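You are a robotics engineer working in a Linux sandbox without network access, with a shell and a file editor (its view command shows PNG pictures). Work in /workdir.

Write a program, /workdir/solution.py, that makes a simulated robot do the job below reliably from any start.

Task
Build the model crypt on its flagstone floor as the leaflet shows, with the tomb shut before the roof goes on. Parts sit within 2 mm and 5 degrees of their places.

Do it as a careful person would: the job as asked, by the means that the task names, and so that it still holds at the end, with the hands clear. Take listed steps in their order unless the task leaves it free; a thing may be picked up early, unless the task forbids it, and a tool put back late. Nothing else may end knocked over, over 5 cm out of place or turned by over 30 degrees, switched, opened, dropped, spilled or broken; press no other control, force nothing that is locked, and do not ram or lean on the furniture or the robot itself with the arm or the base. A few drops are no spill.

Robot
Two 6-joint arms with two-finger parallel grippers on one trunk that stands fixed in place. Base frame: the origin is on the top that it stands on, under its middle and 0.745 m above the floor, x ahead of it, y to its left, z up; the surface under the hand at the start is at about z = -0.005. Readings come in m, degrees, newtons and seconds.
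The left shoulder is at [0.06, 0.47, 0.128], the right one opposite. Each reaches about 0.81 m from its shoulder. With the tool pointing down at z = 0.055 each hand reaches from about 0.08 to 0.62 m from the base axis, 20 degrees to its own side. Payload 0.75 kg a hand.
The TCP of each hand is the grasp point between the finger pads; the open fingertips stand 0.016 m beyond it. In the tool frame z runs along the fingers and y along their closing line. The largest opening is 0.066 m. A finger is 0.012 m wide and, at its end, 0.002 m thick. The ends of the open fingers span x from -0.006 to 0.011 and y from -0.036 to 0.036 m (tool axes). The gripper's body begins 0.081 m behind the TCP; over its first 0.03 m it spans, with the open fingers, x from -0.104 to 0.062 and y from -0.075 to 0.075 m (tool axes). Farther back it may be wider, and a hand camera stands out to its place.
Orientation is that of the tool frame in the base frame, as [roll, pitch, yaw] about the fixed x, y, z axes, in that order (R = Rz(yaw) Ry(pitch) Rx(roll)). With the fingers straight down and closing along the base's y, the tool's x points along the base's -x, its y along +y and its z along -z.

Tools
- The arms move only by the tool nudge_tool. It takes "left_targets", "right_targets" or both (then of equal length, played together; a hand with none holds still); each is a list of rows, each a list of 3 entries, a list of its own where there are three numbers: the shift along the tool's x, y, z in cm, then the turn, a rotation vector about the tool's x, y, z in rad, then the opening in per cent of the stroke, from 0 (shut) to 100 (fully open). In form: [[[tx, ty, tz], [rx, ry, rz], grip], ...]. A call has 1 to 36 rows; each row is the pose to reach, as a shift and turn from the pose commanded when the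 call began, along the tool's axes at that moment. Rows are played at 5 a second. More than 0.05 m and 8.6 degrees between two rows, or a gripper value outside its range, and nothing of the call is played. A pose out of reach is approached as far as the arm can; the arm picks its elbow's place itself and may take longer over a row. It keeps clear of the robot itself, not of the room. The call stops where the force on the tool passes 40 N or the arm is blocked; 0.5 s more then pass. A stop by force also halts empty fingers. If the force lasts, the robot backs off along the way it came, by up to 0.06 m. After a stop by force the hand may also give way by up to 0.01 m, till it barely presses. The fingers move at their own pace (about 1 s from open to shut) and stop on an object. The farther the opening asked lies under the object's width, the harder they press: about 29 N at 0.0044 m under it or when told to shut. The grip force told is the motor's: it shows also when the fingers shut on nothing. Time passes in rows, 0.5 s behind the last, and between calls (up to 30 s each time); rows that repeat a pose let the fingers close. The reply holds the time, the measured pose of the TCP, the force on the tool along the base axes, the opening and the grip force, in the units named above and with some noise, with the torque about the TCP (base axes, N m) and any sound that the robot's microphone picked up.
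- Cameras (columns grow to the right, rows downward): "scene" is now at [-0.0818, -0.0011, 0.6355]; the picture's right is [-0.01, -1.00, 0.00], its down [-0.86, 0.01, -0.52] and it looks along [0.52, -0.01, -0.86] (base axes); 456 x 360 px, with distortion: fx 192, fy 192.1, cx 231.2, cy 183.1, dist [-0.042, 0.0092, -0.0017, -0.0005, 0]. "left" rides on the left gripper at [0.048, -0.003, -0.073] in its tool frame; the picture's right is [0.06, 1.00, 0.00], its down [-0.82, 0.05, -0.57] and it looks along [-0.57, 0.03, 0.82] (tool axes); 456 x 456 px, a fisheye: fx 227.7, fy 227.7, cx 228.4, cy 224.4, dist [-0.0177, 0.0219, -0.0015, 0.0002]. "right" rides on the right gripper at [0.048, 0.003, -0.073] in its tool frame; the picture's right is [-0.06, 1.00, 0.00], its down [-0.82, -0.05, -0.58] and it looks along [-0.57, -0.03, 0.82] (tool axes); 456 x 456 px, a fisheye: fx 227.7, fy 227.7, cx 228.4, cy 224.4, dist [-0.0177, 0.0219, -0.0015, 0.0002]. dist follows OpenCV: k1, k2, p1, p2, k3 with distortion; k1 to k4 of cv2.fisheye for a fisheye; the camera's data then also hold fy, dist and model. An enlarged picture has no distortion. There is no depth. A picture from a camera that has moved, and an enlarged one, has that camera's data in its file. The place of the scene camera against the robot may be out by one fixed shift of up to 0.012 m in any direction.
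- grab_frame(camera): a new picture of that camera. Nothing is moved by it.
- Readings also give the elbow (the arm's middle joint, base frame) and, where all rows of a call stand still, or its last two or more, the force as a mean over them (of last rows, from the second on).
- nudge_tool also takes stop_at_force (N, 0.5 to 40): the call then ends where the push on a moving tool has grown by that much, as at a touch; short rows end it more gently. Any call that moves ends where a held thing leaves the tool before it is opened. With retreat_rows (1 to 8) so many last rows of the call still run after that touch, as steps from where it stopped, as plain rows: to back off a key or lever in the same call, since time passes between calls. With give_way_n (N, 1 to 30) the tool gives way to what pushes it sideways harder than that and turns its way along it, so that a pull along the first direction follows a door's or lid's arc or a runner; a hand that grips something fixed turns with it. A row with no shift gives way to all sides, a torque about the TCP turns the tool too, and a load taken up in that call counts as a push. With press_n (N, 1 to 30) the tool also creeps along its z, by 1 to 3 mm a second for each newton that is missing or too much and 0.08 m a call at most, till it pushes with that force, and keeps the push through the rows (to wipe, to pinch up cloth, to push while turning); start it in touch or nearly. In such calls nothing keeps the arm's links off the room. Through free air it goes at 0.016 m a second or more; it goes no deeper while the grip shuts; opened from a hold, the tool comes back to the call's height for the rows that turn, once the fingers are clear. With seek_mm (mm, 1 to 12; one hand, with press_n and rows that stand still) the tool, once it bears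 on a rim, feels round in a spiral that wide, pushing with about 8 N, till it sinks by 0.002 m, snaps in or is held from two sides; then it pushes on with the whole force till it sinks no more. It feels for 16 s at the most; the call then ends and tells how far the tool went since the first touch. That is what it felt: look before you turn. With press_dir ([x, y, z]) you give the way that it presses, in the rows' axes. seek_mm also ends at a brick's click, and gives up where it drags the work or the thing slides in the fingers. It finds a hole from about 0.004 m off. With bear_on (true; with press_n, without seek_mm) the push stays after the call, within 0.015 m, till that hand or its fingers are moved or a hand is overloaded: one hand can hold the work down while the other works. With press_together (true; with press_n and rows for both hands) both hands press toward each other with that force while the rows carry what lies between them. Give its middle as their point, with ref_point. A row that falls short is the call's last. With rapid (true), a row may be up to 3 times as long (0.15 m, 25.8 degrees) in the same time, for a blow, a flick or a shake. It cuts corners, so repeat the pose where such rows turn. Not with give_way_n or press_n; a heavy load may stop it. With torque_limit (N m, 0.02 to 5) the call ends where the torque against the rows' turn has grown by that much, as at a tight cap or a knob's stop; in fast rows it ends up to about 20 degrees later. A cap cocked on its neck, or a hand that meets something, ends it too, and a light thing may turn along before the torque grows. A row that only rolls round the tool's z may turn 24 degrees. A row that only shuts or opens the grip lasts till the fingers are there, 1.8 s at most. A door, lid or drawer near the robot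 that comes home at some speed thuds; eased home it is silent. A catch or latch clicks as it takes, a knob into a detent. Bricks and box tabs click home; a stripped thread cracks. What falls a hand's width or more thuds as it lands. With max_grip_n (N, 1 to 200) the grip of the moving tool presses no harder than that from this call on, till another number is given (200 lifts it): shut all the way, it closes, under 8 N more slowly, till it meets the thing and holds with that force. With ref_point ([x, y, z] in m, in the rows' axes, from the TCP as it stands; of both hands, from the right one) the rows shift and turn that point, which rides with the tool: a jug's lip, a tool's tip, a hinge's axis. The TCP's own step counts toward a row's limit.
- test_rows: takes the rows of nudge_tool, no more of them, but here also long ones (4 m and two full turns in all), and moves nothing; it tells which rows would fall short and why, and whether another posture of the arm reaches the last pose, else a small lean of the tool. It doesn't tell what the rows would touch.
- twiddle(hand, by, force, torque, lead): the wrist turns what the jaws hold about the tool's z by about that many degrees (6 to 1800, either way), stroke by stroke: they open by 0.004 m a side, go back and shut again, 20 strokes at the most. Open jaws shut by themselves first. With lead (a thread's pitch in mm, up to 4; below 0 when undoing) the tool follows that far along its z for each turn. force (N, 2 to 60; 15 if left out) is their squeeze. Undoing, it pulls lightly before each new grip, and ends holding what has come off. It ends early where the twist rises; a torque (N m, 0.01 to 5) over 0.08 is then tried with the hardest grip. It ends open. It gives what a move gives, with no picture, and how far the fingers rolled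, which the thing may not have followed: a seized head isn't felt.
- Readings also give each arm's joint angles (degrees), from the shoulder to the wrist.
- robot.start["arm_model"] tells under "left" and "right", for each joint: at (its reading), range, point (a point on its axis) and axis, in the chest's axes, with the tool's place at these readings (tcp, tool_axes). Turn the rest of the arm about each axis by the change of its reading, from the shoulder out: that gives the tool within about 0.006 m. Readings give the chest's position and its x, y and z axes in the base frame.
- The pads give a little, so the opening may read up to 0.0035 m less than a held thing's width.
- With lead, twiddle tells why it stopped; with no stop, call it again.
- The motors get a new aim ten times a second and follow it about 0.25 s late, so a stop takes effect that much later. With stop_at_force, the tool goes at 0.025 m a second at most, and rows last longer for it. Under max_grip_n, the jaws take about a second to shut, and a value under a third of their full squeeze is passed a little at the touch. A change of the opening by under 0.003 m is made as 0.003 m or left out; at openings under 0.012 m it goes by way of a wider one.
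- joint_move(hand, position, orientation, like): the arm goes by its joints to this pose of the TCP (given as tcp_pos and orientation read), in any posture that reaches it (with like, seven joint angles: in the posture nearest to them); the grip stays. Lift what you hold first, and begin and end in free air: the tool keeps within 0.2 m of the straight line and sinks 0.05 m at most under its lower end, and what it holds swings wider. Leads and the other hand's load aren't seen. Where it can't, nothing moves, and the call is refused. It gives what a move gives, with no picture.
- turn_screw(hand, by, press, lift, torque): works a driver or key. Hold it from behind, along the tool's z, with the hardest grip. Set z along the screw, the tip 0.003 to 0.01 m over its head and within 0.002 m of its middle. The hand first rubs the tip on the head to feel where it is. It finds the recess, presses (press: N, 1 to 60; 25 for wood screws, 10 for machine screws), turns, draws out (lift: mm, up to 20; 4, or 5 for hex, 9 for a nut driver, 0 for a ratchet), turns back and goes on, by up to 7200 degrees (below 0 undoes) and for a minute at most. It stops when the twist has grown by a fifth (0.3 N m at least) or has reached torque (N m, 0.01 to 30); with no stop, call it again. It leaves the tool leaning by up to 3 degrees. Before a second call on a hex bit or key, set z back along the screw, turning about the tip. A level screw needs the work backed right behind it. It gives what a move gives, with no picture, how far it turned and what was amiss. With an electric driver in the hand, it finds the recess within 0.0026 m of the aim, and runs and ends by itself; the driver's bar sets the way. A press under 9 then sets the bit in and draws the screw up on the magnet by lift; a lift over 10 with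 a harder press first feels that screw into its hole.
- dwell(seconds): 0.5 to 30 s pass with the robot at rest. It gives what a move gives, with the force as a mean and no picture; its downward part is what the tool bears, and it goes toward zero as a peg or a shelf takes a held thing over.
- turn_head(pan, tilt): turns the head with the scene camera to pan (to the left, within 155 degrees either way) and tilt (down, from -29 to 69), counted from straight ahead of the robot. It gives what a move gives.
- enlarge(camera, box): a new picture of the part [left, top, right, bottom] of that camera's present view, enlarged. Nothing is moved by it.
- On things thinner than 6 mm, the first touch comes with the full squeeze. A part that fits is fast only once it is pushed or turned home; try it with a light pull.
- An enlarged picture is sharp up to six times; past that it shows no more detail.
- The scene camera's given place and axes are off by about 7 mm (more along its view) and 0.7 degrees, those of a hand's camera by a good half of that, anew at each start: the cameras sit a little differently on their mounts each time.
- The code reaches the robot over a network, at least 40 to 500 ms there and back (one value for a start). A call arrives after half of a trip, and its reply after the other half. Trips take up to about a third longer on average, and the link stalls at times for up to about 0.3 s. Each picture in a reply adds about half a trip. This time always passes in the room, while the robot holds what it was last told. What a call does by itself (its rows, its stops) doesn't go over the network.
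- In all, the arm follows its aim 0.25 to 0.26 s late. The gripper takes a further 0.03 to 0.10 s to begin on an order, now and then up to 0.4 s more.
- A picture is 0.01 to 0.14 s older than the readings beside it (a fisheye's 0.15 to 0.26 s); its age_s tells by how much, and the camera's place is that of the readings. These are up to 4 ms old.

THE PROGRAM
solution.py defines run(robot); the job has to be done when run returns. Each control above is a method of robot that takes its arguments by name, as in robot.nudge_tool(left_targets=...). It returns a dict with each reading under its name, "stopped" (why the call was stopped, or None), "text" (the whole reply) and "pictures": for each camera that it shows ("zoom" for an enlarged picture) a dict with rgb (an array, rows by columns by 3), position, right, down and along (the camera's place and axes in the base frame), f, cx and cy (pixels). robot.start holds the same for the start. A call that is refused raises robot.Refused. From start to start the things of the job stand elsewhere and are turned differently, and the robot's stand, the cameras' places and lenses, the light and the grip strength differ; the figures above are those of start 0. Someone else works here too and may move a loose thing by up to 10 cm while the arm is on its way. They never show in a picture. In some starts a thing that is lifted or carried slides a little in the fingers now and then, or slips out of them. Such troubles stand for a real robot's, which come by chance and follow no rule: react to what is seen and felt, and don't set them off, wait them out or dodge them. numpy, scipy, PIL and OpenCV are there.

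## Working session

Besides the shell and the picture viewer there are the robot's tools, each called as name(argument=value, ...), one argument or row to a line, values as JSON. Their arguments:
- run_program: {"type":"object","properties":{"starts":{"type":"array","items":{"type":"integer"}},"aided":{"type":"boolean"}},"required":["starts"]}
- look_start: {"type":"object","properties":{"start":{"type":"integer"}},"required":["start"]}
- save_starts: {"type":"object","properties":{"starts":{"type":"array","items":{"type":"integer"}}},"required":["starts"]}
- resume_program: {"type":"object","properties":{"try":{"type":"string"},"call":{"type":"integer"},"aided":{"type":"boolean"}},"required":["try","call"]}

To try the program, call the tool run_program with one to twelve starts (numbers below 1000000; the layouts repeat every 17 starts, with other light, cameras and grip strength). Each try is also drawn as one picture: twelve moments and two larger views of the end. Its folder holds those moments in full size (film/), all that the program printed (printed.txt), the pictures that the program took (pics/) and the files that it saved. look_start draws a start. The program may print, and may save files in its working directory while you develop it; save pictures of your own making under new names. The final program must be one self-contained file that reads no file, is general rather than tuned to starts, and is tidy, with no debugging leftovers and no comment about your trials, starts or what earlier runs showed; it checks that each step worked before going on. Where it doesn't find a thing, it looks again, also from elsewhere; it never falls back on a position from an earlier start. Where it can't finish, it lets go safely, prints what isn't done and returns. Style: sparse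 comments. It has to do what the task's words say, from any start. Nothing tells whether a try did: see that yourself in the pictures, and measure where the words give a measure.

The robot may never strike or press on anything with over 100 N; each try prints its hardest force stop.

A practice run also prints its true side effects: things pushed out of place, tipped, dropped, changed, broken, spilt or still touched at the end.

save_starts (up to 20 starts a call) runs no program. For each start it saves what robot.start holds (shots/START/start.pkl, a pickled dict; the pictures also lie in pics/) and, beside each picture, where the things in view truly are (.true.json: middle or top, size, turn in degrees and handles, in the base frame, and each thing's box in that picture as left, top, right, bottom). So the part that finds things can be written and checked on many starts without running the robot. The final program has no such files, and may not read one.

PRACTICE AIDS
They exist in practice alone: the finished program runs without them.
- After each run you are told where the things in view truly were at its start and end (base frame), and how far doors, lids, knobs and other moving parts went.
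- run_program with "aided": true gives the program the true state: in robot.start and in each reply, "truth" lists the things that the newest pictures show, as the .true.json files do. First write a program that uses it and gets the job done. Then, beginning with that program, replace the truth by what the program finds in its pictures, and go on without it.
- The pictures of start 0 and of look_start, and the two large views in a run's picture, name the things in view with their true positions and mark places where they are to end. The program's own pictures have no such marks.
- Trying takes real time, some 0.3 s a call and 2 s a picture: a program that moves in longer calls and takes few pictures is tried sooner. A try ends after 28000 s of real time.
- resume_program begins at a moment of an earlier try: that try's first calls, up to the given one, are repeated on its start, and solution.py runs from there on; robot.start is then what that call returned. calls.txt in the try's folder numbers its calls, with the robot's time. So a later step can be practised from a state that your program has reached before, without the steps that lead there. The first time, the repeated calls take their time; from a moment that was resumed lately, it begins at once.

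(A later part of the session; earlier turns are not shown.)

```bash
cd /workdir && cat src/*.py > solution.py; cat src/a_geom.py src/b_view.py src/c_shape.py
```

```text
import contextlib
import itertools
import math

import cv2
import numpy as np
from numpy.linalg import inv
from scipy.optimize import linear_sum_assignment
from scipy.spatial.transform import Rotation

MM = 1e-3
DEG = math.pi / 180
EX, EY, EZ = np.eye(3)


# ---------------------------------------------------------------- geometry

def rot(v):
    return cv2.Rodrigues(np.asarray(v, float))[0]


def rotvec(R):
    w = np.array([R[2, 1] - R[1, 2], R[0, 2] - R[2, 0], R[1, 0] - R[0, 1]]) / 2
    s, c = math.sqrt(w @ w), (R[0, 0] + R[1, 1] + R[2, 2] - 1) / 2
    if c < -0.99:
        return Rotation.from_matrix(R).as_rotvec()
    return w * (math.atan2(s, c) / s) if s > 1e-12 else w


def rx(a):
    c, s = math.cos(a), math.sin(a)
    return np.array([[1, 0, 0], [0, c, -s], [0, s, c]])


def ry(a):
    c, s = math.cos(a), math.sin(a)
    return np.array([[c, 0, s], [0, 1, 0], [-s, 0, c]])


def rz(a):
    c, s = math.cos(a), math.sin(a)
    return np.array([[c, -s, 0], [s, c, 0], [0, 0, 1]])


def pose(p=(0, 0, 0), R=None):
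    T = np.eye(4)
    T[:3, 3] = p
    if R is not None:
        T[:3, :3] = R
    return T


def apply(T, pts):
    return np.asarray(pts) @ T[:3, :3].T + T[:3, 3]


def norm(v):
    return np.sqrt(np.einsum("...i,...i", v, v))


def unit(v):
    return np.asarray(v) / np.maximum(norm(v), 1e-12)[..., None]


def shifted(T, d):
    return T + pose(d) - np.eye(4)


def moved(T, d):
    """T shifted by d[:3] and turned about its own origin by d[3:], both in outer axes."""
    return pose(T[:3, 3] + d[:3], rot(d[3:]) @ T[:3, :3])


def delta(A, B):
    """The d for which moved(A, d) is B."""
    return np.r_[B[:3, 3] - A[:3, 3], rotvec(B[:3, :3] @ A[:3, :3].T)]


def blend(A, B, t):
    return moved(A, t * delta(A, B))


def wrap(a):
    return (a + math.pi) % (2 * math.pi) - math.pi


def yaw_of(T):
    return math.atan2(T[1, 0], T[0, 0])


# ---------------------------------------------------------------- kinematics

SHOULDER = {"left": np.array([0.06, 0.47, 0.128]), "right": np.array([0.06, -0.47, 0.128])}
UPPER, FORE, HAND = math.hypot(0.05955, 0.3), 0.3, 0.1997
CRANK = math.atan2(0.05955, 0.3)
LIMITS = np.array([[-150, -95, 20, -170, 12, -172], [150, 68, 172, 170, 124, 172]]) * DEG


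def chain(side, q):
    """Elbow, wrist and tool pose at the six joint angles q."""
    R = rz(q[0])
    elbow = SHOULDER[side] + UPPER * (R @ ry(q[1] + CRANK))[:, 2]
    R = R @ ry(q[1] + q[2])
    wrist = elbow + FORE * R[:, 2]
    R = R @ rz(q[3]) @ ry(q[4]) @ rz(q[5])
    return elbow, wrist, pose(wrist + HAND * R[:, 2], R)


def fk(side, q):
    return chain(side, q)[2]


def ik(side, T):
    """The joint angles for one tool pose or many. Out of reach, the arm stretches toward the pose."""
    w = T[..., :3, 3] - HAND * T[..., :3, 2] - SHOULDER[side]
    x, y, z = np.moveaxis(w, -1, 0)
    c = np.clip((norm(w) ** 2 - UPPER ** 2 - FORE ** 2) / (2 * UPPER * FORE), -1, math.cos(11 * DEG))
    bend, waist = np.arccos(c), np.arctan2(y, x)
    slope = bend + np.arctan2(np.hypot(x, y), z) - np.arctan2(FORE * np.sin(bend), UPPER + FORE * c)
    across = np.stack([-np.sin(waist), np.cos(waist), 0 * waist], -1)
    fore = np.stack([np.sin(slope) * np.cos(waist), np.sin(slope) * np.sin(waist), np.cos(slope)], -1)
    M = np.stack([np.cross(across, fore), across, fore], -2) @ T[..., :3, :3]
    return np.stack([waist, slope - bend - CRANK, bend + CRANK, np.arctan2(M[..., 1, 2], M[..., 0, 2]),
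                     np.arccos(np.clip(M[..., 2, 2], -1, 1)), np.arctan2(M[..., 2, 1], -M[..., 2, 0])], -1)


def jacobian(side, q):
    elbow, wrist, T = chain(side, q)
    across = rz(q[0])[:, 1]
    fore = rz(q[0]) @ ry(q[1] + q[2])
    axes = np.array([EZ, across, across, fore[:, 2], (fore @ rz(q[3]))[:, 1], T[:3, 2]])
    points = np.array([SHOULDER[side], SHOULDER[side], elbow, wrist, wrist, wrist])
    return np.c_[np.cross(axes, T[:3, 3] - points), axes].T


# ---------------------------------------------------------------- pictures

class View:
    """An undistorted picture and the pose T of its camera."""

    def __init__(self, picture):
        self.rgb = np.ascontiguousarray(picture["rgb"])
        self.f, self.c = picture["f"], np.array([picture["cx"], picture["cy"]])
        u, _, vt = np.linalg.svd(np.c_[picture["right"], picture["down"], picture["along"]])
        self.T = pose(picture["position"], u @ vt)
        self.size = np.array(self.rgb.shape[1::-1])
        self.soft = cv2.GaussianBlur(self.rgb.astype(np.float32), (0, 0), 0.6)
        self.grain = 1 + 0.7 * float(np.percentile(norm(self.soft[2::5, ::5] - self.soft[:-2:5, ::5]), 30))

    def project(self, pts):
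        p = (pts - self.T[:3, 3]) @ self.T[:3, :3]
        return self.c + self.f * p[..., :2] / np.maximum(p[..., 2:], 1e-3)

    def rays(self, uv):
        d = (np.asarray(uv, float) - self.c) / self.f
        return np.concatenate([d, np.ones_like(d[..., :1])], -1) @ self.T[:3, :3].T

    def on_level(self, uv, z):
        d = self.rays(uv)
        return self.T[:3, 3] + d * (z - self.T[2, 3]) / d[..., 2:]

    def holds(self, uv, margin=2):
        return np.all((uv > margin) & (uv < self.size - 1 - margin), -1)


def sample(image, uv):
    flat = np.ascontiguousarray(uv, np.float32).reshape(-1, 2)
    n = len(flat)
    grid = np.pad(flat, ((0, -n % 512 if n else 512), (0, 0))).reshape(-1, 512, 2)
    out = cv2.remap(image, grid, None, cv2.INTER_LINEAR, borderMode=cv2.BORDER_REPLICATE)
    return out.reshape(-1, *image.shape[2:])[:n].reshape(uv.shape[:-1] + image.shape[2:])


def stitch(tiles):
    """One picture from enlargements that were taken from the same camera pose."""
    f = float(np.median([t["f"] for t in tiles]))
    spans = np.array([[(np.array(p) - (t["cx"], t["cy"])) * f / t["f"] for p in ((0, 0), t["rgb"].shape[1::-1])]
                      for t in tiles])
    low = np.floor(spans[:, 0].min(0))
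    size = tuple(int(n) for n in spans[:, 1].max(0) - low)
    total = np.zeros(size[::-1] + (4,), np.float32)
    for t, span in zip(tiles, spans):
        ramps = [np.clip(np.minimum(np.arange(n), np.arange(n)[::-1]) - 1, 0, 8) for n in t["rgb"].shape[:2]]
        weight = np.outer(*ramps)[..., None].astype(np.float32)
        M = np.c_[np.eye(2) * f / t["f"], span[0] - low]
        total += cv2.warpAffine(np.concatenate([t["rgb"] * weight, weight], 2), M, size)
    for reach, weight in ((5, 1e-2), (15, 1e-4), (61, 1e-6)):
        total += weight * cv2.GaussianBlur(total, (reach, reach), 0)
    total += 1e-8 * total.mean((0, 1))
    rgb = (total[..., :3] / total[..., 3:]).round().astype(np.uint8)
    return dict(tiles[0], rgb=rgb, f=f, cx=-low[0], cy=-low[1])


# ---------------------------------------------------------------- shapes

FINE, CREASE, OUTLINE = -1, 0, 1
COLOURS = ("stone", "sand", "dark", "flame", "water", "gold", "mat", "any", "shaded stone", "shaded sand")


def shaded(colour, normal):
    """Stone and sand look darker and warmer on faces that don't look up."""
    return (colour + 8 * np.isin(colour, (0, 1)) * (normal[:, 2] < 0.6)).astype(int)


class Shape:
    """Convex solids and visible edges, given in mm and kept in m."""

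    def __init__(self):
        self.planes, self.corners, self.edges, self.spots, self.cache = [], [], [], np.zeros((0, 7)), {}

    def edge(self, a, b, n1=EZ, n2=None, dark=(0, 0, 0), style=CREASE):
        """dark points to the darker side if that is known."""
        self.edges.append(np.r_[np.multiply(a, MM), np.multiply(b, MM), n1, n1 if n2 is None else n2, dark, style])

    def patch(self, ring, normal=EZ, inside=0, colour=None, style=CREASE):
        """A flat outline whose inside is darker (1), lighter (-1) or either (0)."""
        ring = np.array(ring, float)
        for a, b in zip(ring, np.roll(ring, -1, 0)):
            side = unit(np.cross(normal, b - a))
            self.edge(a, b, normal, dark=side * inside * np.sign(side @ (ring.mean(0) - a)), style=style)
        if colour:
            self.paint(ring, normal, colour)

    def paint(self, ring, normal, colour):
        """Spreads spots of a colour over a face, in place of those that were there."""
        sides = np.roll(ring, -1, 0) - ring
        inward = unit(np.cross(normal, sides))
        inward *= np.sign(np.sum(inward * (ring.mean(0) - ring), 1))[:, None]

        def depth(pts):
            return (pts @ inward.T - np.sum(inward * ring, 1)).min(1) - 3 * np.abs((pts - ring[0]) @ normal)

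        reach = norm(ring - ring.mean(0)).max()
        steps = np.arange(-12, 13) * max(2.5, reach / 12)
        u = unit(sides[np.argmax(norm(sides))])
        pts = (ring.mean(0) + steps[:, None, None] * u + steps[:, None] * np.cross(normal, u)).reshape(-1, 3)
        pts = pts[depth(pts) > 0.9]
        fresh = np.c_[pts * MM, np.tile(np.r_[normal, COLOURS.index(colour)], (len(pts), 1))]
        self.spots = np.r_[self.spots[depth(self.spots[:, :3] / MM) < -1.5], fresh]

    def loft(self, *rings, colour=None, smooth=False, lines=True, skip=()):
        """The convex solid through rings of equally many corners; skip lists rings that show no edge."""
        rings = np.array(rings, float)
        middle, n = rings.mean((0, 1)), rings.shape[1]

        def face(pts):
            normal = unit(np.cross(pts - pts[0], np.roll(pts, -1, 0) - pts[0]).sum(0))
            normal *= np.sign(normal @ (pts.mean(0) - middle))
            planes.append(np.r_[normal, (rings @ normal).max() * MM])
            if colour:
                self.paint(pts, normal, colour)
            return normal

        planes = []
        bands = [[face(rings[0])] * n]
        for a, b in zip(rings, rings[1:]):
            bands.append([face(np.array([a[i - 1], a[i], b[i], b[i - 1]])) for i in range(n)])
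        bands.append([face(rings[-1])] * n)
        for k, i in itertools.product(range(len(rings) * lines), range(n)):
            if k not in skip:
                soft = bands[k][i] @ bands[k + 1][i] > 0.85
                self.edge(rings[k, i - 1], rings[k, i], bands[k][i], bands[k + 1][i], style=OUTLINE * soft)
            if k:
                self.edge(rings[k - 1, i], rings[k, i], bands[k][i], bands[k][(i + 1) % n], style=OUTLINE * smooth)
        self.planes.append(np.array(planes))
        self.corners.append(rings.reshape(-1, 3) * MM)
        return self

    def box(self, x, y, z, **how):
        return self.loft(*[[(x[0], y[0], h), (x[1], y[0], h), (x[1], y[1], h), (x[0], y[1], h)] for h in z], **how)

    def add(self, shape, T):
        e, R = np.array(shape.edges), T[:3, :3].T
        self.edges += list(np.c_[apply(T, e[:, :3]), apply(T, e[:, 3:6]), e[:, 6:15] @ np.kron(np.eye(3), R), e[:, 15]])
        self.planes += [np.c_[p[:, :3] @ R, p[:, 3] + p[:, :3] @ R @ T[:3, 3]] for p in shape.planes]
        self.corners += [apply(T, corners) for corners in shape.corners]
        return self

    def done(self):
        self.vertices = np.concatenate(self.corners)
        self.low, self.high = self.vertices.min(0), self.vertices.max(0)
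        self.middle, self.radius = (self.low + self.high) / 2, norm(self.high - self.low) / 2
        return self

    def marks(self, spacing):
        """Points along the edges: place, tangent, both face normals, dark side, style."""
        level = round(2 * math.log2(max(spacing, 0.4 * MM) / MM))
        if level not in self.cache:
            e = np.array(self.edges)
            count = np.maximum(np.round(norm(e[:, 3:6] - e[:, :3]) / (MM * 2 ** (level / 2))), 1).astype(int)
            t = np.concatenate([(np.arange(n) + 0.5) / n for n in count])[:, None]
            e = np.repeat(e, count, 0)
            self.cache[level] = np.c_[e[:, :3] * (1 - t) + e[:, 3:6] * t, unit(e[:, 3:6] - e[:, :3]), e[:, 6:]]
        return self.cache[level]

    def hides(self, eye, pts, grow=-0.08 * MM):
        """Which of the points lie behind this shape as seen from eye (all in its own frame)."""
        d = pts - eye
        t = np.clip(d @ (self.middle - eye) / np.sum(d * d, 1), 0, 1)
        near = np.flatnonzero(norm(eye + d * t[:, None] - self.middle) < self.radius + abs(grow))
        hidden = np.zeros(len(pts), bool)
        for planes in self.planes if len(near) else ():
            room = (planes[:, 3] + grow - planes[:, :3] @ eye)[:, None]
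            rate = planes[:, :3] @ d[near].T + 1e-15
            t = room / rate
            hidden[near] |= np.where(rate < 0, t, 0).max(0) < np.where(rate > 0, t, 1).min(0)
        return hidden

    def distance(self, pts):
        """A lower bound of each point's distance from the shape; negative inside."""
        return np.min([(p[:, :3] @ pts.T - p[:, 3:]).max(0) for p in self.planes], 0)

    def seen(self, eye, spacing):
        m = self.marks(spacing)
        sight = unit(eye - m[:, :3])
        a, b = np.sum(sight * m[:, 6:9], 1), np.sum(sight * m[:, 9:12], 1)
        m = m[np.where(m[:, 15] == OUTLINE, a * b < 0, np.maximum(a, b) > 0.1)]
        return m[~self.hides(eye, m[:, :3])]

    def spots_seen(self, eye):
        s = self.spots[np.sum(unit(eye - self.spots[:, :3]) * self.spots[:, 3:6], 1) > 0.25]
        return s[~self.hides(eye, s[:, :3])]

    def sketch(self, sight, R):
        """64 marks and 32 spots that show when the shape is turned by R: offset, tangent, colour or -1."""
        key = tuple(np.round(5 * unit(sight @ R)))
        if key not in self.cache:
            eye = sight @ R + self.middle
            marks, spots = self.seen(eye, self.radius / 14), self.spots_seen(eye)
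            marks, spots = thinned(marks[marks[:, 15] != FINE], 64), thinned(spots[np.argsort(spots[:, 6])], 32)
            rows = np.zeros((96, 7)) - np.eye(7)[6]
            rows[:len(marks), :6] = np.c_[marks[:, :3] - self.middle, marks[:, 3:6]]
            rows[64:64 + len(spots)] = np.c_[spots[:, :3] - self.middle, spots[:, 3:]]
            self.cache[key] = rows
        rows = self.cache[key]
        ways = rows[:, 3:6] @ R.T
        return np.c_[rows[:, :3] @ R.T, ways * (rows[:, 6:] < 0), shaded(rows[:, 6], ways)]


def thinned(rows, count):
    return rows[np.linspace(0, len(rows) - 1, min(count, len(rows))).astype(int)]


def oblong(w, d, z, at=(0, 0)):
    return [(at[0] + x * w / 2, at[1] + y * d / 2, z) for x, y in ((-1, -1), (1, -1), (1, 1), (-1, 1))]


def circle(r, z, at=(0, 0), n=24):
    return [(at[0] + r * math.cos(a), at[1] + r * math.sin(a), z) for a in np.arange(n) * 2 * math.pi / n]


def upright(x, z, y):
    return [(x[0], y, z[0]), (x[1], y, z[0]), (x[1], y, z[1]), (x[0], y, z[1])]
```

```bash
cd /workdir && cat src/d_parts.py src/d_parts2.py src/e_fit.py
```

```text
# ---------------------------------------------------------------- the kit

SIDES = (-1, 1)
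OPENINGS = {"plain wall": None, "window wall": (10, 18), "barred wall": (18, 9), "door wall": (13.5, 0)}


def joint(shape, a, b, normal, width=0.9):
    across = unit(np.cross(normal, np.subtract(b, a)))
    for e in SIDES:
        shape.edge(a + e * across * width / 2, b + e * across * width / 2, normal, dark=-e * across, style=FINE)


def floor_shape():
    s = Shape().box((-110, 110), (-70, 70), (-16, 0), colour="stone")
    s.box((22, 58), (-80, -70), (-16, -6.5), colour="sand")
    for i, j in itertools.product(range(-5, 6), range(-3, 4)):
        s.patch(oblong(18.5, 18.3, 0.3, (i * 19.636, j * 19.43)), inside=-1, style=FINE)
    s.edges = [e for e in s.edges if abs(abs(e[0] + e[3]) / 2 - 0.04) > 0.0112
               or abs(e[1] + e[4]) / 2 > (0.021 if e[0] < 0 else 0.0108)]
    for at in itertools.product((-80, 0, 80), (-40, 40)):
        s.patch(oblong(11.1, 11.1, 0.3, at), inside=1, colour="dark")
    s.patch(oblong(27.6, 47.6, 0.3, (-40, 0)), inside=1)
    s.patch(circle(16.75, 0.3, (40, 0)), inside=1)
    return s.done()


def tomb_shape():
    s = Shape().loft(oblong(23, 43, 0), oblong(26, 46, 2), oblong(26, 46, 20), colour="stone")
    s.patch(oblong(18, 38, 20), inside=1)
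    return s.done()


def lid_shape():
    s = Shape().loft(oblong(28, 48, 7), oblong(28, 48, 15), oblong(19, 39, 18), colour="stone")
    s.loft(oblong(14, 34, 0), oblong(17, 37, 2), oblong(17, 37, 7), skip=(2,))
    s.patch([(6, 0, 18), (0, 14.7, 18), (-6, 0, 18), (0, -14.7, 18)], inside=1, colour="gold")
    return s.done()


def well_shape():
    s = Shape().loft(circle(14.8, 0), circle(16.07, 1.5), circle(16.07, 21), circle(15, 22), smooth=True, colour="stone")
    s.patch(circle(11.9, 22), inside=1, colour="water")
    return s.done()


def pillar_shape():
    s = Shape().box((-6, 6), (-6, 6), (0, 56), lines=False, colour="sand")
    for x, y in itertools.product(SIDES, SIDES):
        s.box((x * 3.07, x * 9.92), (y * 3.07, y * 9.92), (0, 56), colour="sand")
    for R in (rz(k * math.pi / 2) for k in range(4)):
        for e, z in zip(SIDES, (0, 56)):
            s.edge(R @ (6, -3.07, z), R @ (6, 3.07, z), R @ EX, e * EZ)
            s.edge(R @ (6, e * 3.07, 0), R @ (6, e * 3.07, 56), R @ EX)
            for course in (14, 28, 42):
                joint(s, R @ (10, e * 3.07, course), R @ (10, e * 10, course), R @ EX, 0.5)
    s.loft(oblong(8, 8, -7), oblong(10, 10, -5.5), oblong(10, 10, 0), skip=(2,), colour="sand")
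    return s.loft(circle(4, 56, n=12), circle(4, 61, n=12), circle(3, 63, n=12), smooth=True, colour="sand").done()


def wall_shape(opening=None, gap=0):
    """opening: half width and sill. gap: half width of a strip whose look is not known."""
    half, sill = opening or (gap, 0)
    s = Shape().box((-29.2, 29.2), (-4.85, 4.85), (0.4, 54), colour="stone")
    for e in SIDES:
        s.loft(oblong(3, 2.8, 0, (e * 30.7, 0)), *[oblong(4.2, 5.2, z, (e * 31.3, 0)) for z in (2.5, 54)], colour="stone")
        if opening:
            s.patch(upright((-half, half), (sill, 45), e * 4.85), e * EY, colour="any")
            s.patch(upright((-half - 3, half + 3), (45, 50), e * 5), e * EY, colour="sand")
        for z, side in itertools.product(range(0, 54, 9), SIDES):
            start = (half + 3 * bool(opening)) * (z >= sill)
            if z:
                joint(s, (side * start, e * 4.85, z), (side * 29.2, e * 4.85, z), e * EY)
            for x in (0, 15) if z % 18 else (7.5, 22.5):
                if x >= start and x + side > 0:
                    joint(s, (side * x, e * 4.85, z + 1), (side * x, e * 4.85, z + 8), e * EY)
    for x in (-15, 0, 15):
        joint(s, (x, -4.85, 54), (x, 4.85, 54), EZ, 1.4)
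    return s.done()


def roof_shape():
    s = Shape().box((-52, 52), (-52, 52), (0, 10), colour="stone")
    for i, j in itertools.product(range(-2, 3), repeat=2):
        s.patch(oblong(19.5, 19.5, 10, (i * 20.5, j * 20.5)), inside=-1, style=FINE)
    s.edges = [e for e in s.edges if not (abs(e[0] + e[3]) < 0.025 and abs(abs(e[1] + e[4]) - 0.082) < 0.004)]
    for y in (-40, 40):
        s.patch(oblong(57.6, 13.4, 10, (0, y)), inside=1)
        for x in (-40, 40):
            s.patch(circle(4.8, 10, (x, y), 12), inside=1, colour="dark")
    return s.loft(oblong(22, 22, 10), oblong(22, 22, 28), oblong(0.2, 0.2, 33), colour="sand").done()


def battlement_shape():
    s = Shape().loft(oblong(53.6, 9.6, 0), oblong(56, 12, 2.4), oblong(56, 12, 16), colour="stone")
    for x in (-22, 0, 22):
        s.box((x - 6, x + 6), (-6, 6), (16, 24), colour="stone")
    return s.done()


def brazier_shape():
    s = Shape().loft(circle(10.15, 0), circle(10.15, 17.5), smooth=True, skip=(1,), colour="dark")
    s.loft(circle(11, 17.5), circle(11, 22.5), smooth=True, skip=(0,), colour="dark")
    s.patch(circle(4.8, 0, n=12), -EZ, inside=1)
    rings = [circle(r, z, n=8) for r, z in ((5, 22.5), (6.2, 30.7), (0.2, 35.7))]
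    return s.loft(*rings, lines=False, colour="flame").done()


def rack_shape(size, places):
    s = Shape().loft(oblong(*size, 0), oblong(*size, 14), colour="sand")
    for at in places:
        s.patch(oblong(12, 12, 14, at), inside=1)
    return s.done()


def leaflet_shape():
    s = Shape()
    rings = [oblong(6, 440, z, (0.36 * z, 0)) for z in range(0, 281, 20)]
    for pair in zip(rings, rings[1:]):
        s.loft(*pair, lines=False)
    return s.done()


def trunk_shape():
    s = Shape().loft(circle(60, 0), circle(60, 25)).loft(circle(42, 0), circle(42, 600))
    for y in (-470, 470):
        s.box((-150, 167), (y - 110, y + 110), (0, 3)).box((-150, 138), (y - 76, y + 76), (0, 88))
        s.loft(circle(70, 0, (60, y)), circle(70, 170, (60, y)))
    return s.done()


HAND_BOXES = (((-25, 25), (-76, 76), (-111, -81)), ((-32, 32), (-50, 50), (-150, -111)),
              ((34, 63), (-18, 18), (-100, -59)), ((-104, -25), (-25, 25), (-140, -93)),
              ((-113, -104), (-25, 25), (-135, -108)), ((-35, 35), (-35, 35), (-235, -150)))


def hand_shape():
    s = Shape().box((-23, 23), (-40, 40), (-81, -49))
    for box in HAND_BOXES:
        s.box(*box)
    return s.done()


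def finger_shape(width):
    s = Shape()
    for e in SIDES:
        def at(x, y, z):
            return x, e * (width / MM / 2 + y), z

        tip = [at(0.5, 0, 16), at(10.5, 0, 16), at(10.5, 1.8, 16), at(0.5, 1.8, 16)]
        s.loft(tip, [at(-23, 6.5, -49), at(23, 6.5, -49), at(23, 31, -49), at(-23, 31, -49)], lines=False)
        s.edge(tip[0], tip[1], -EZ, dark=e * EY)
        s.edge(tip[0], at(-16.1, 4.6, -30), -EZ, dark=e * EY)
        s.edge(tip[2], at(15.6, 13.5, -10), -EZ, dark=-EX)
    return s.done()


UP = np.eye(3)
ON_SIDE, ON_END, ON_TOP = rx(math.pi / 2), ry(math.pi / 2), rx(math.pi)


class Kind:
    """A sort of thing.

    fold: how often it repeats in a turn about z. rests: how it can lie. twin: a pose that looks much alike.
    holds: where fingers can pinch it, as axis, point and width in mm, the best first.
    hollows: sockets and slots as x, y, half length, half width and bottom in mm.
    """

    def __init__(self, name, shape, count, fold, rests=(UP,), holds=(), twin=None, hollows=None):
        self.name, self.shape, self.count, self.fold = name, shape, count, fold
        self.rests, self.holds, self.twin, self.hollows = rests, holds, twin, hollows
        self.turns = np.array([pose(R=rz(2 * math.pi * k / fold)) for k in range(fold)])

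    def twins(self, T):
        return [np.eye(4)] + [self.twin] * int(self.twin is not None and (T @ self.twin)[2, 2] > -0.8)

    def levelled(self, T):
        """T turned about the thing's middle until it stands or lies flat."""
        ups = [e * axis for axis in UP for e in SIDES] + [unit(T[2, :3] * (1, 1, 0))] * (self.fold == ROUND)
        up = T[:3, :3] @ max(ups, key=lambda u: T[2, :3] @ u)
        return self.turned(T, unit(np.cross(up, EZ)) * math.acos(min(up[2], 1)))

    def turned(self, T, turn):
        return pose(apply(T, self.shape.middle), rot(turn) @ T[:3, :3]) @ pose(-self.shape.middle)

    def nearest(self, T, like):
        """Of the poses that are the same as T, the one nearest to like."""
        return max(T @ self.turns, key=lambda X: np.sum(X[:3, :3] * like[:3, :3]))


SOCKETS = list(itertools.product((-80, 0, 80), (-40, 40)))
RACK_SOCKETS = list(itertools.product((-52, 0, 52), (-27.5, 27.5)))
RACK_SLOTS = [(0, -50), (0, 0), (0, 50)]
ROUND = 24

FLOOR = Kind("floor", floor_shape(), 1, 1, twin=pose(R=rz(math.pi)), hollows=[(*at, 8, 8, -7) for at in SOCKETS])
LEAFLET = Kind("leaflet", leaflet_shape(), 1, 1)
PILLAR_RACK = Kind("pillar rack", rack_shape((156, 100), RACK_SOCKETS), 1, 2,
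                   hollows=[(*at, 11, 11, 7) for at in RACK_SOCKETS])
WALL_RACK = Kind("wall rack", rack_shape((96, 145), ()), 2, 2, hollows=[(*at, 41, 12, 6) for at in RACK_SLOTS])
TOMB = Kind("tomb", tomb_shape(), 1, 2, (UP, ON_END, ON_SIDE, ON_TOP), [(EX, (0, 0, 12), 26), (EY, (0, 0, 12), 46)])
LID = Kind("lid", lid_shape(), 1, 2, (UP, ON_END, ON_SIDE, ON_TOP), [(EX, (0, 0, 12), 28), (EY, (0, 0, 12), 48)])
WELL = Kind("well", well_shape(), 1, ROUND, (UP, ON_SIDE, ON_TOP), [(EY, (0, 0, 13), 32)])
PILLAR = Kind("pillar", pillar_shape(), 6, 4, (ON_SIDE, UP), [(EY, (0, 0, z), 20) for z in (37, 27, 47)],
              pose((0, 0, 0.056), ON_TOP))
WALL = Kind("wall", wall_shape(gap=21), 6, 2, (UP, ON_SIDE, ON_END),
            [(EY, (x, 0, 45), 10) for x in (0, -16, 16)] + [(e * EZ, (0, 0, 27), 54) for e in SIDES],
            pose((0, 0, 0.054), ON_TOP))
ROOF = Kind("roof", roof_shape(), 1, 2, holds=[(EX, (0, 0, 18), 22), (EY, (0, 0, 18), 22)],
            twin=pose(R=rz(math.pi / 2)), hollows=[(0, y, 31, 9, 6) for y in (-40, 40)])
BATTLEMENT = Kind("battlement", battlement_shape(), 2, 2, (UP, ON_SIDE, ON_TOP, ON_END),
                  [(EY, (0, 0, 13), 12), (EX, (0, 0, 13), 56)])
BRAZIER = Kind("brazier", brazier_shape(), 2, ROUND, (UP, ON_SIDE), [(EY, (0, 0, 14), 21.5), (EY, (0, 0, 8), 20.5), (EY, (0, 0, 4), 20.5)])
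PARTS = (ROOF, WALL, BATTLEMENT, TOMB, LID, WELL, BRAZIER, PILLAR)
TRUNK, HAND_BODY = trunk_shape(), hand_shape()
WALL_SHAPES = {name: wall_shape(opening) for name, opening in OPENINGS.items()}


class Thing:
    """A thing at the pose T; goal is set while it sits in its place."""

    def __init__(self, kind, T):
        self.kind, self.shape, self.name, self.T = kind, kind.shape, kind.name, T
        self.score, self.goal, self.tries = 0.0, None, 0

    @property
    def middle(self):
        return apply(self.T, self.shape.middle)


class Goal:
    """A part's place on the floor, and how far above it the part first engages.

    hosts: the places that guide it. locks: the places whose parts can't come out once it is in.
    """

    def __init__(self, name, at, entry, hosts=(), turn=0):
        self.name, self.entry, self.hosts, self.locks = name, entry * MM, hosts, list(hosts)
        self.T = pose(np.multiply(at, MM), rz(turn * DEG))


def leaflet_steps():
    """The floor's x runs from the tomb to the well, and its doorstep is at -y."""
    tomb = Goal("tomb", (-40, 0, -4), 4.3)
    pillars = {at: Goal("pillar", (*at, 0), 7.3) for at in SOCKETS}

    def around(*at):
        return [goal for socket, goal in pillars.items() if math.dist(socket, at) < 60]

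    def wall(name, x, y):
        return Goal(name + " wall", (x, y, 0), 56, around(x, y), 0 if y else 90)

    walls = [[wall("plain", -40, 40), wall("window", 40, 40)],
             [wall("window", -80, 0), wall("plain", 80, 0)],
             [wall("barred", -40, -40), wall("door", 40, -40)]]
    lid, roof = Goal("lid", (-40, 0, 9), 7, [tomb]), Goal("roof", (-40, 0, 56), 7, around(-40, 0))
    roof.locks += [tomb, lid] + [pair[0] for pair in walls]
    return [[tomb, Goal("well", (40, 0, -4), 4.3)], [lid], list(pillars.values()), *walls, [roof],
            [Goal("battlement", (-40, y, 62), 4, [roof]) for y in (-40, 40)],
            [Goal("brazier", (80, y, 56), 7, around(80, y)) for y in (-40, 40)]]


STEPS = leaflet_steps()
GOALS = sum(STEPS, [])


# ---------------------------------------------------------------- fitting shapes to edges

def spread(shift, turn, axes=None):
    """Square root of a pose covariance, from deviations in mm and degrees along the given axes."""
    axes = np.eye(3) if axes is None else axes
    return np.kron(np.eye(2), axes) * np.r_[np.ones(3) * shift * MM, np.ones(3) * turn * DEG]


def carried(L, arm):
    """The spread L of a rigid motion, taken at a point that lies arm away."""
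    return np.r_[L[:3] + np.cross(L[3:].T, arm).T, L[3:]]


def root(C):
    w, v = np.linalg.eigh(C)
    return v * np.sqrt(np.maximum(w, 0))


def compact(L):
    return root(L @ L.T)


def covered(eye, pts, cover):
    """Which points are hidden by the cover, a list of shapes with their poses and margins."""
    hidden = np.zeros(len(pts), bool)
    if len(pts):
        axis = unit(pts.mean(0) - eye)
        cone = math.acos(min((unit(pts - eye) @ axis).min(), 1))
        for shape, T, grow in cover:
            d = apply(T, shape.middle) - eye
            far = math.sqrt(d @ d)
            if d @ axis > far * math.cos(cone + math.asin(min(1.1 * shape.radius / far, 1))):
                hidden |= shape.hides((eye - T[:3, 3]) @ T[:3, :3], (pts - T[:3, 3]) @ T[:3, :3], grow)
    return hidden


class Edges:
    """The edges that a picture shows across the visible marks of a shape at the pose T."""

    def __init__(self, view, shape, T, reach, cover=(), count=500):
        eye = view.T[:3, 3]
        pixel = norm(apply(T, shape.middle) - eye) / view.f
        m = shape.seen(apply(inv(T), eye), max(3 * pixel, shape.radius / 60))
        pts = apply(T, m[:, :3])
        uv = view.project(pts)
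        along = view.project(pts + m[:, 3:6] @ T[:3, :3].T * pixel) - uv
        keep = view.holds(uv, 3) & ((pts - eye) @ view.T[:3, 2] > 0.02) & (norm(along) > 0.12)
        keep[keep] = ~covered(eye, pts[keep], cover)
        self.share = keep.sum() / max(len(m), 1)
        keep = thinned(np.flatnonzero(keep), count)
        self.n, self.reach = len(keep), reach
        self.marks, self.uv, pts, along = m[keep], uv[keep], pts[keep], along[keep]
        self.weight, along = np.minimum(norm(along), 1), unit(along)
        self.normal = np.c_[-along[:, 1], along[:, 0]]
        p = (pts - eye) @ view.T[:3, :3]
        g = np.c_[self.normal, -np.sum(self.normal * p[:, :2], 1) / p[:, 2]] * view.f / p[:, 2:] @ view.T[:3, :3].T
        self.J = np.c_[g, np.cross(pts - T[:3, 3], g)]
        dark = np.sign(np.sum(g * (self.marks[:, 12:15] @ T[:3, :3].T), 1))

        s = np.arange(-reach - 2, reach + 3)
        grid = self.uv[:, None, None] + s[:, None] * self.normal[:, None, None]
        rows = sample(view.soft, grid + np.array([-1.5, 0, 1.5])[:, None, None] * along[:, None, None])
        profile = rows.mean(1)
        slope = (profile[:, 2:] - profile[:, :-2]) / 2
        power = norm(slope)
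        lengthwise = norm(rows[:, 2, 2:-2] - rows[:, 0, 2:-2]) / 3
        a, b, c = power[:, :-2], power[:, 1:-1], power[:, 2:]
        peak = (b > a) & (b >= c) & (slope[:, 1:-1].sum(2) * dark[:, None] <= 0)
        faint = view.grain + profile[:, 2:-2].mean(2) / 80
        strength = peak * b ** 2 / (b ** 2 + faint ** 2 + 3 * lengthwise ** 2) * (0.7 + 0.3 * b / (b + 15))
        halo = cv2.dilate(np.ascontiguousarray(b), np.ones((1, 9))) if self.n else b
        strength *= np.minimum(1, 4 * b / (halo + 1e-6))
        where = s[2:-2] + (a - c) / np.minimum(2 * (a - 2 * b + c), -1e-6) * peak
        best = np.argsort(-strength, 1)[:, :3 + reach // 3]
        self.at, self.strength = np.take_along_axis(where, best, 1), np.take_along_axis(strength, best, 1)

    def even_out(self):
        """Gives more weight to the few marks that alone tell something about the pose."""
        leverage = np.sum(self.J @ np.linalg.pinv(self.J.T * self.weight @ self.J, 1e-9) * self.J, 1)
        weight = self.weight * np.clip(leverage / np.median(leverage), 0.7, 8)
        self.weight = weight * self.weight.sum() / weight.sum()
        return self

    def support(self, d, blur):
        return self.strength * np.exp(-0.5 * ((self.at - (self.J @ d)[:, None]) / blur) ** 2)

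    def scores(self, D, blur):
        s = np.arange(-2 * self.reach - 1, 2 * self.reach + 2, dtype=np.float32) / 2
        table = (self.strength[..., None] * np.exp(-0.5 * ((self.at[..., None] - s) / blur) ** 2)).max(1)
        table[:, [0, -1]] = 0
        column = np.clip(2 * (self.J @ D) + len(s) // 2 + 0.5, 0, len(s) - 1).astype(int)
        return self.weight @ np.take_along_axis(table, column, 1)

    def equations(self, d, blur):
        w = self.support(d, blur)
        total = w.sum(1)
        aim = (w * self.at).sum(1) / (total + 1e-9)
        JW = self.J.T * self.weight * total / (total + 0.25)
        return JW @ self.J, JW @ aim


class Fit:
    """The pose near T, within the spread L, at which a shape's edges lie best on those of the pictures.

    sights lists pairs of a view and what covers it. score is the share of the visible edges that was found;
    sureness leaves out the fine joints, which also match one stone farther on.
    """

    def __init__(self, shape, T, L, sights, search=True, even=False):
        self.T, self.L, self.score, self.sureness, self.share, self.n = T, L, 0.0, 0.0, 0.0, 0
        x = np.zeros(L.shape[1])
        rng = np.random.default_rng(0)

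        def gather(reach, count):
            found = [Edges(view, shape, moved(T, L @ x), reach, cover, count) for view, cover in sights]
            return [e.even_out() if even else e for e in found if e.n >= 8]

        def settle(y, blurs):
            for blur in blurs:
                H, b = map(sum, zip(*[e.equations(L @ (y - x), blur) for e in found]))
                H, b = L.T @ H @ L / (2 * blur) ** 2, L.T @ b / (2 * blur) ** 2
                y = np.linalg.solve(H + np.eye(len(x)), b + H @ x)
            return y, H + np.eye(len(x))

        def merit(y):
            return sum(e.weight @ e.support(L @ (y - x), 1.0).max(1) for e in found) / total - 0.004 * y @ y

        found = gather(4, 300)
        width = np.eye(len(x))
        for _ in range(2 * search):
            if not found:
                return
            doubt = max(np.percentile(norm(e.J @ L @ width), 85) for e in found)
            if doubt < 1.2:
                break
            found = gather(int(min(3 * doubt + 3, 60)), 300)
            if not found:
                return
            total = sum(e.weight.sum() for e in found)
            Y = x[:, None] + 1.2 * width @ rng.normal(size=(len(x), 1200))
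            Y[:, 0] = x
            metric = sum((e.J @ L).T @ (e.J @ L) for e in found) / sum(e.n for e in found)
            for blur in np.geomspace(np.clip(doubt / 3, 1.5, 5), 1.2, 4):
                value = sum(e.scores(L @ (Y - x[:, None]), blur) for e in found) / total - 0.004 * np.sum(Y * Y, 0)
                Y = Y[:, np.argsort(-value)[:300]]
                Z, elite = Y.T @ root(metric), []
                free = np.ones(len(Z), bool)
                while free.any() and len(elite) < 20:
                    elite.append(np.argmax(free))
                    free &= norm(Z - Z[elite[-1]]) > 0.8 * blur
                top = Y[:, elite]
                jitter = root(inv(4 * np.eye(len(x)) + metric * 3 / blur ** 2))
                Y = np.c_[top, np.repeat(top, 30, 1) + jitter @ rng.normal(size=(len(x), 30 * len(elite)))]
            x = max((settle(y, (2, 1.5, 1.2, 1))[0] for y in top.T[:8]), key=merit)
            width = root(inv(np.eye(len(x)) + metric * 40 / doubt ** 2))
        for blurs in ((2, 1.5, 1.2, 1), (1, 0.8, 0.7, 0.7)):
            found = gather(5, 700)
            if not found:
                return
            y, H = settle(x, blurs)
            total = sum(e.weight.sum() for e in found)
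            self.hits = found[0].support(L @ (y - x), 1.0).max(1)
            score, x = merit(y) + 0.004 * y @ y, y
        self.T, self.L, self.score, self.edges = moved(T, L @ x), L @ root(inv(H)), score, found[0]
        self.n, self.share = sum(e.n for e in found), max(e.share for e in found)
        bold = self.edges.weight * (self.edges.marks[:, 15] != FINE)
        self.sureness = (bold @ self.hits + 8) / (bold.sum() + 20)
```

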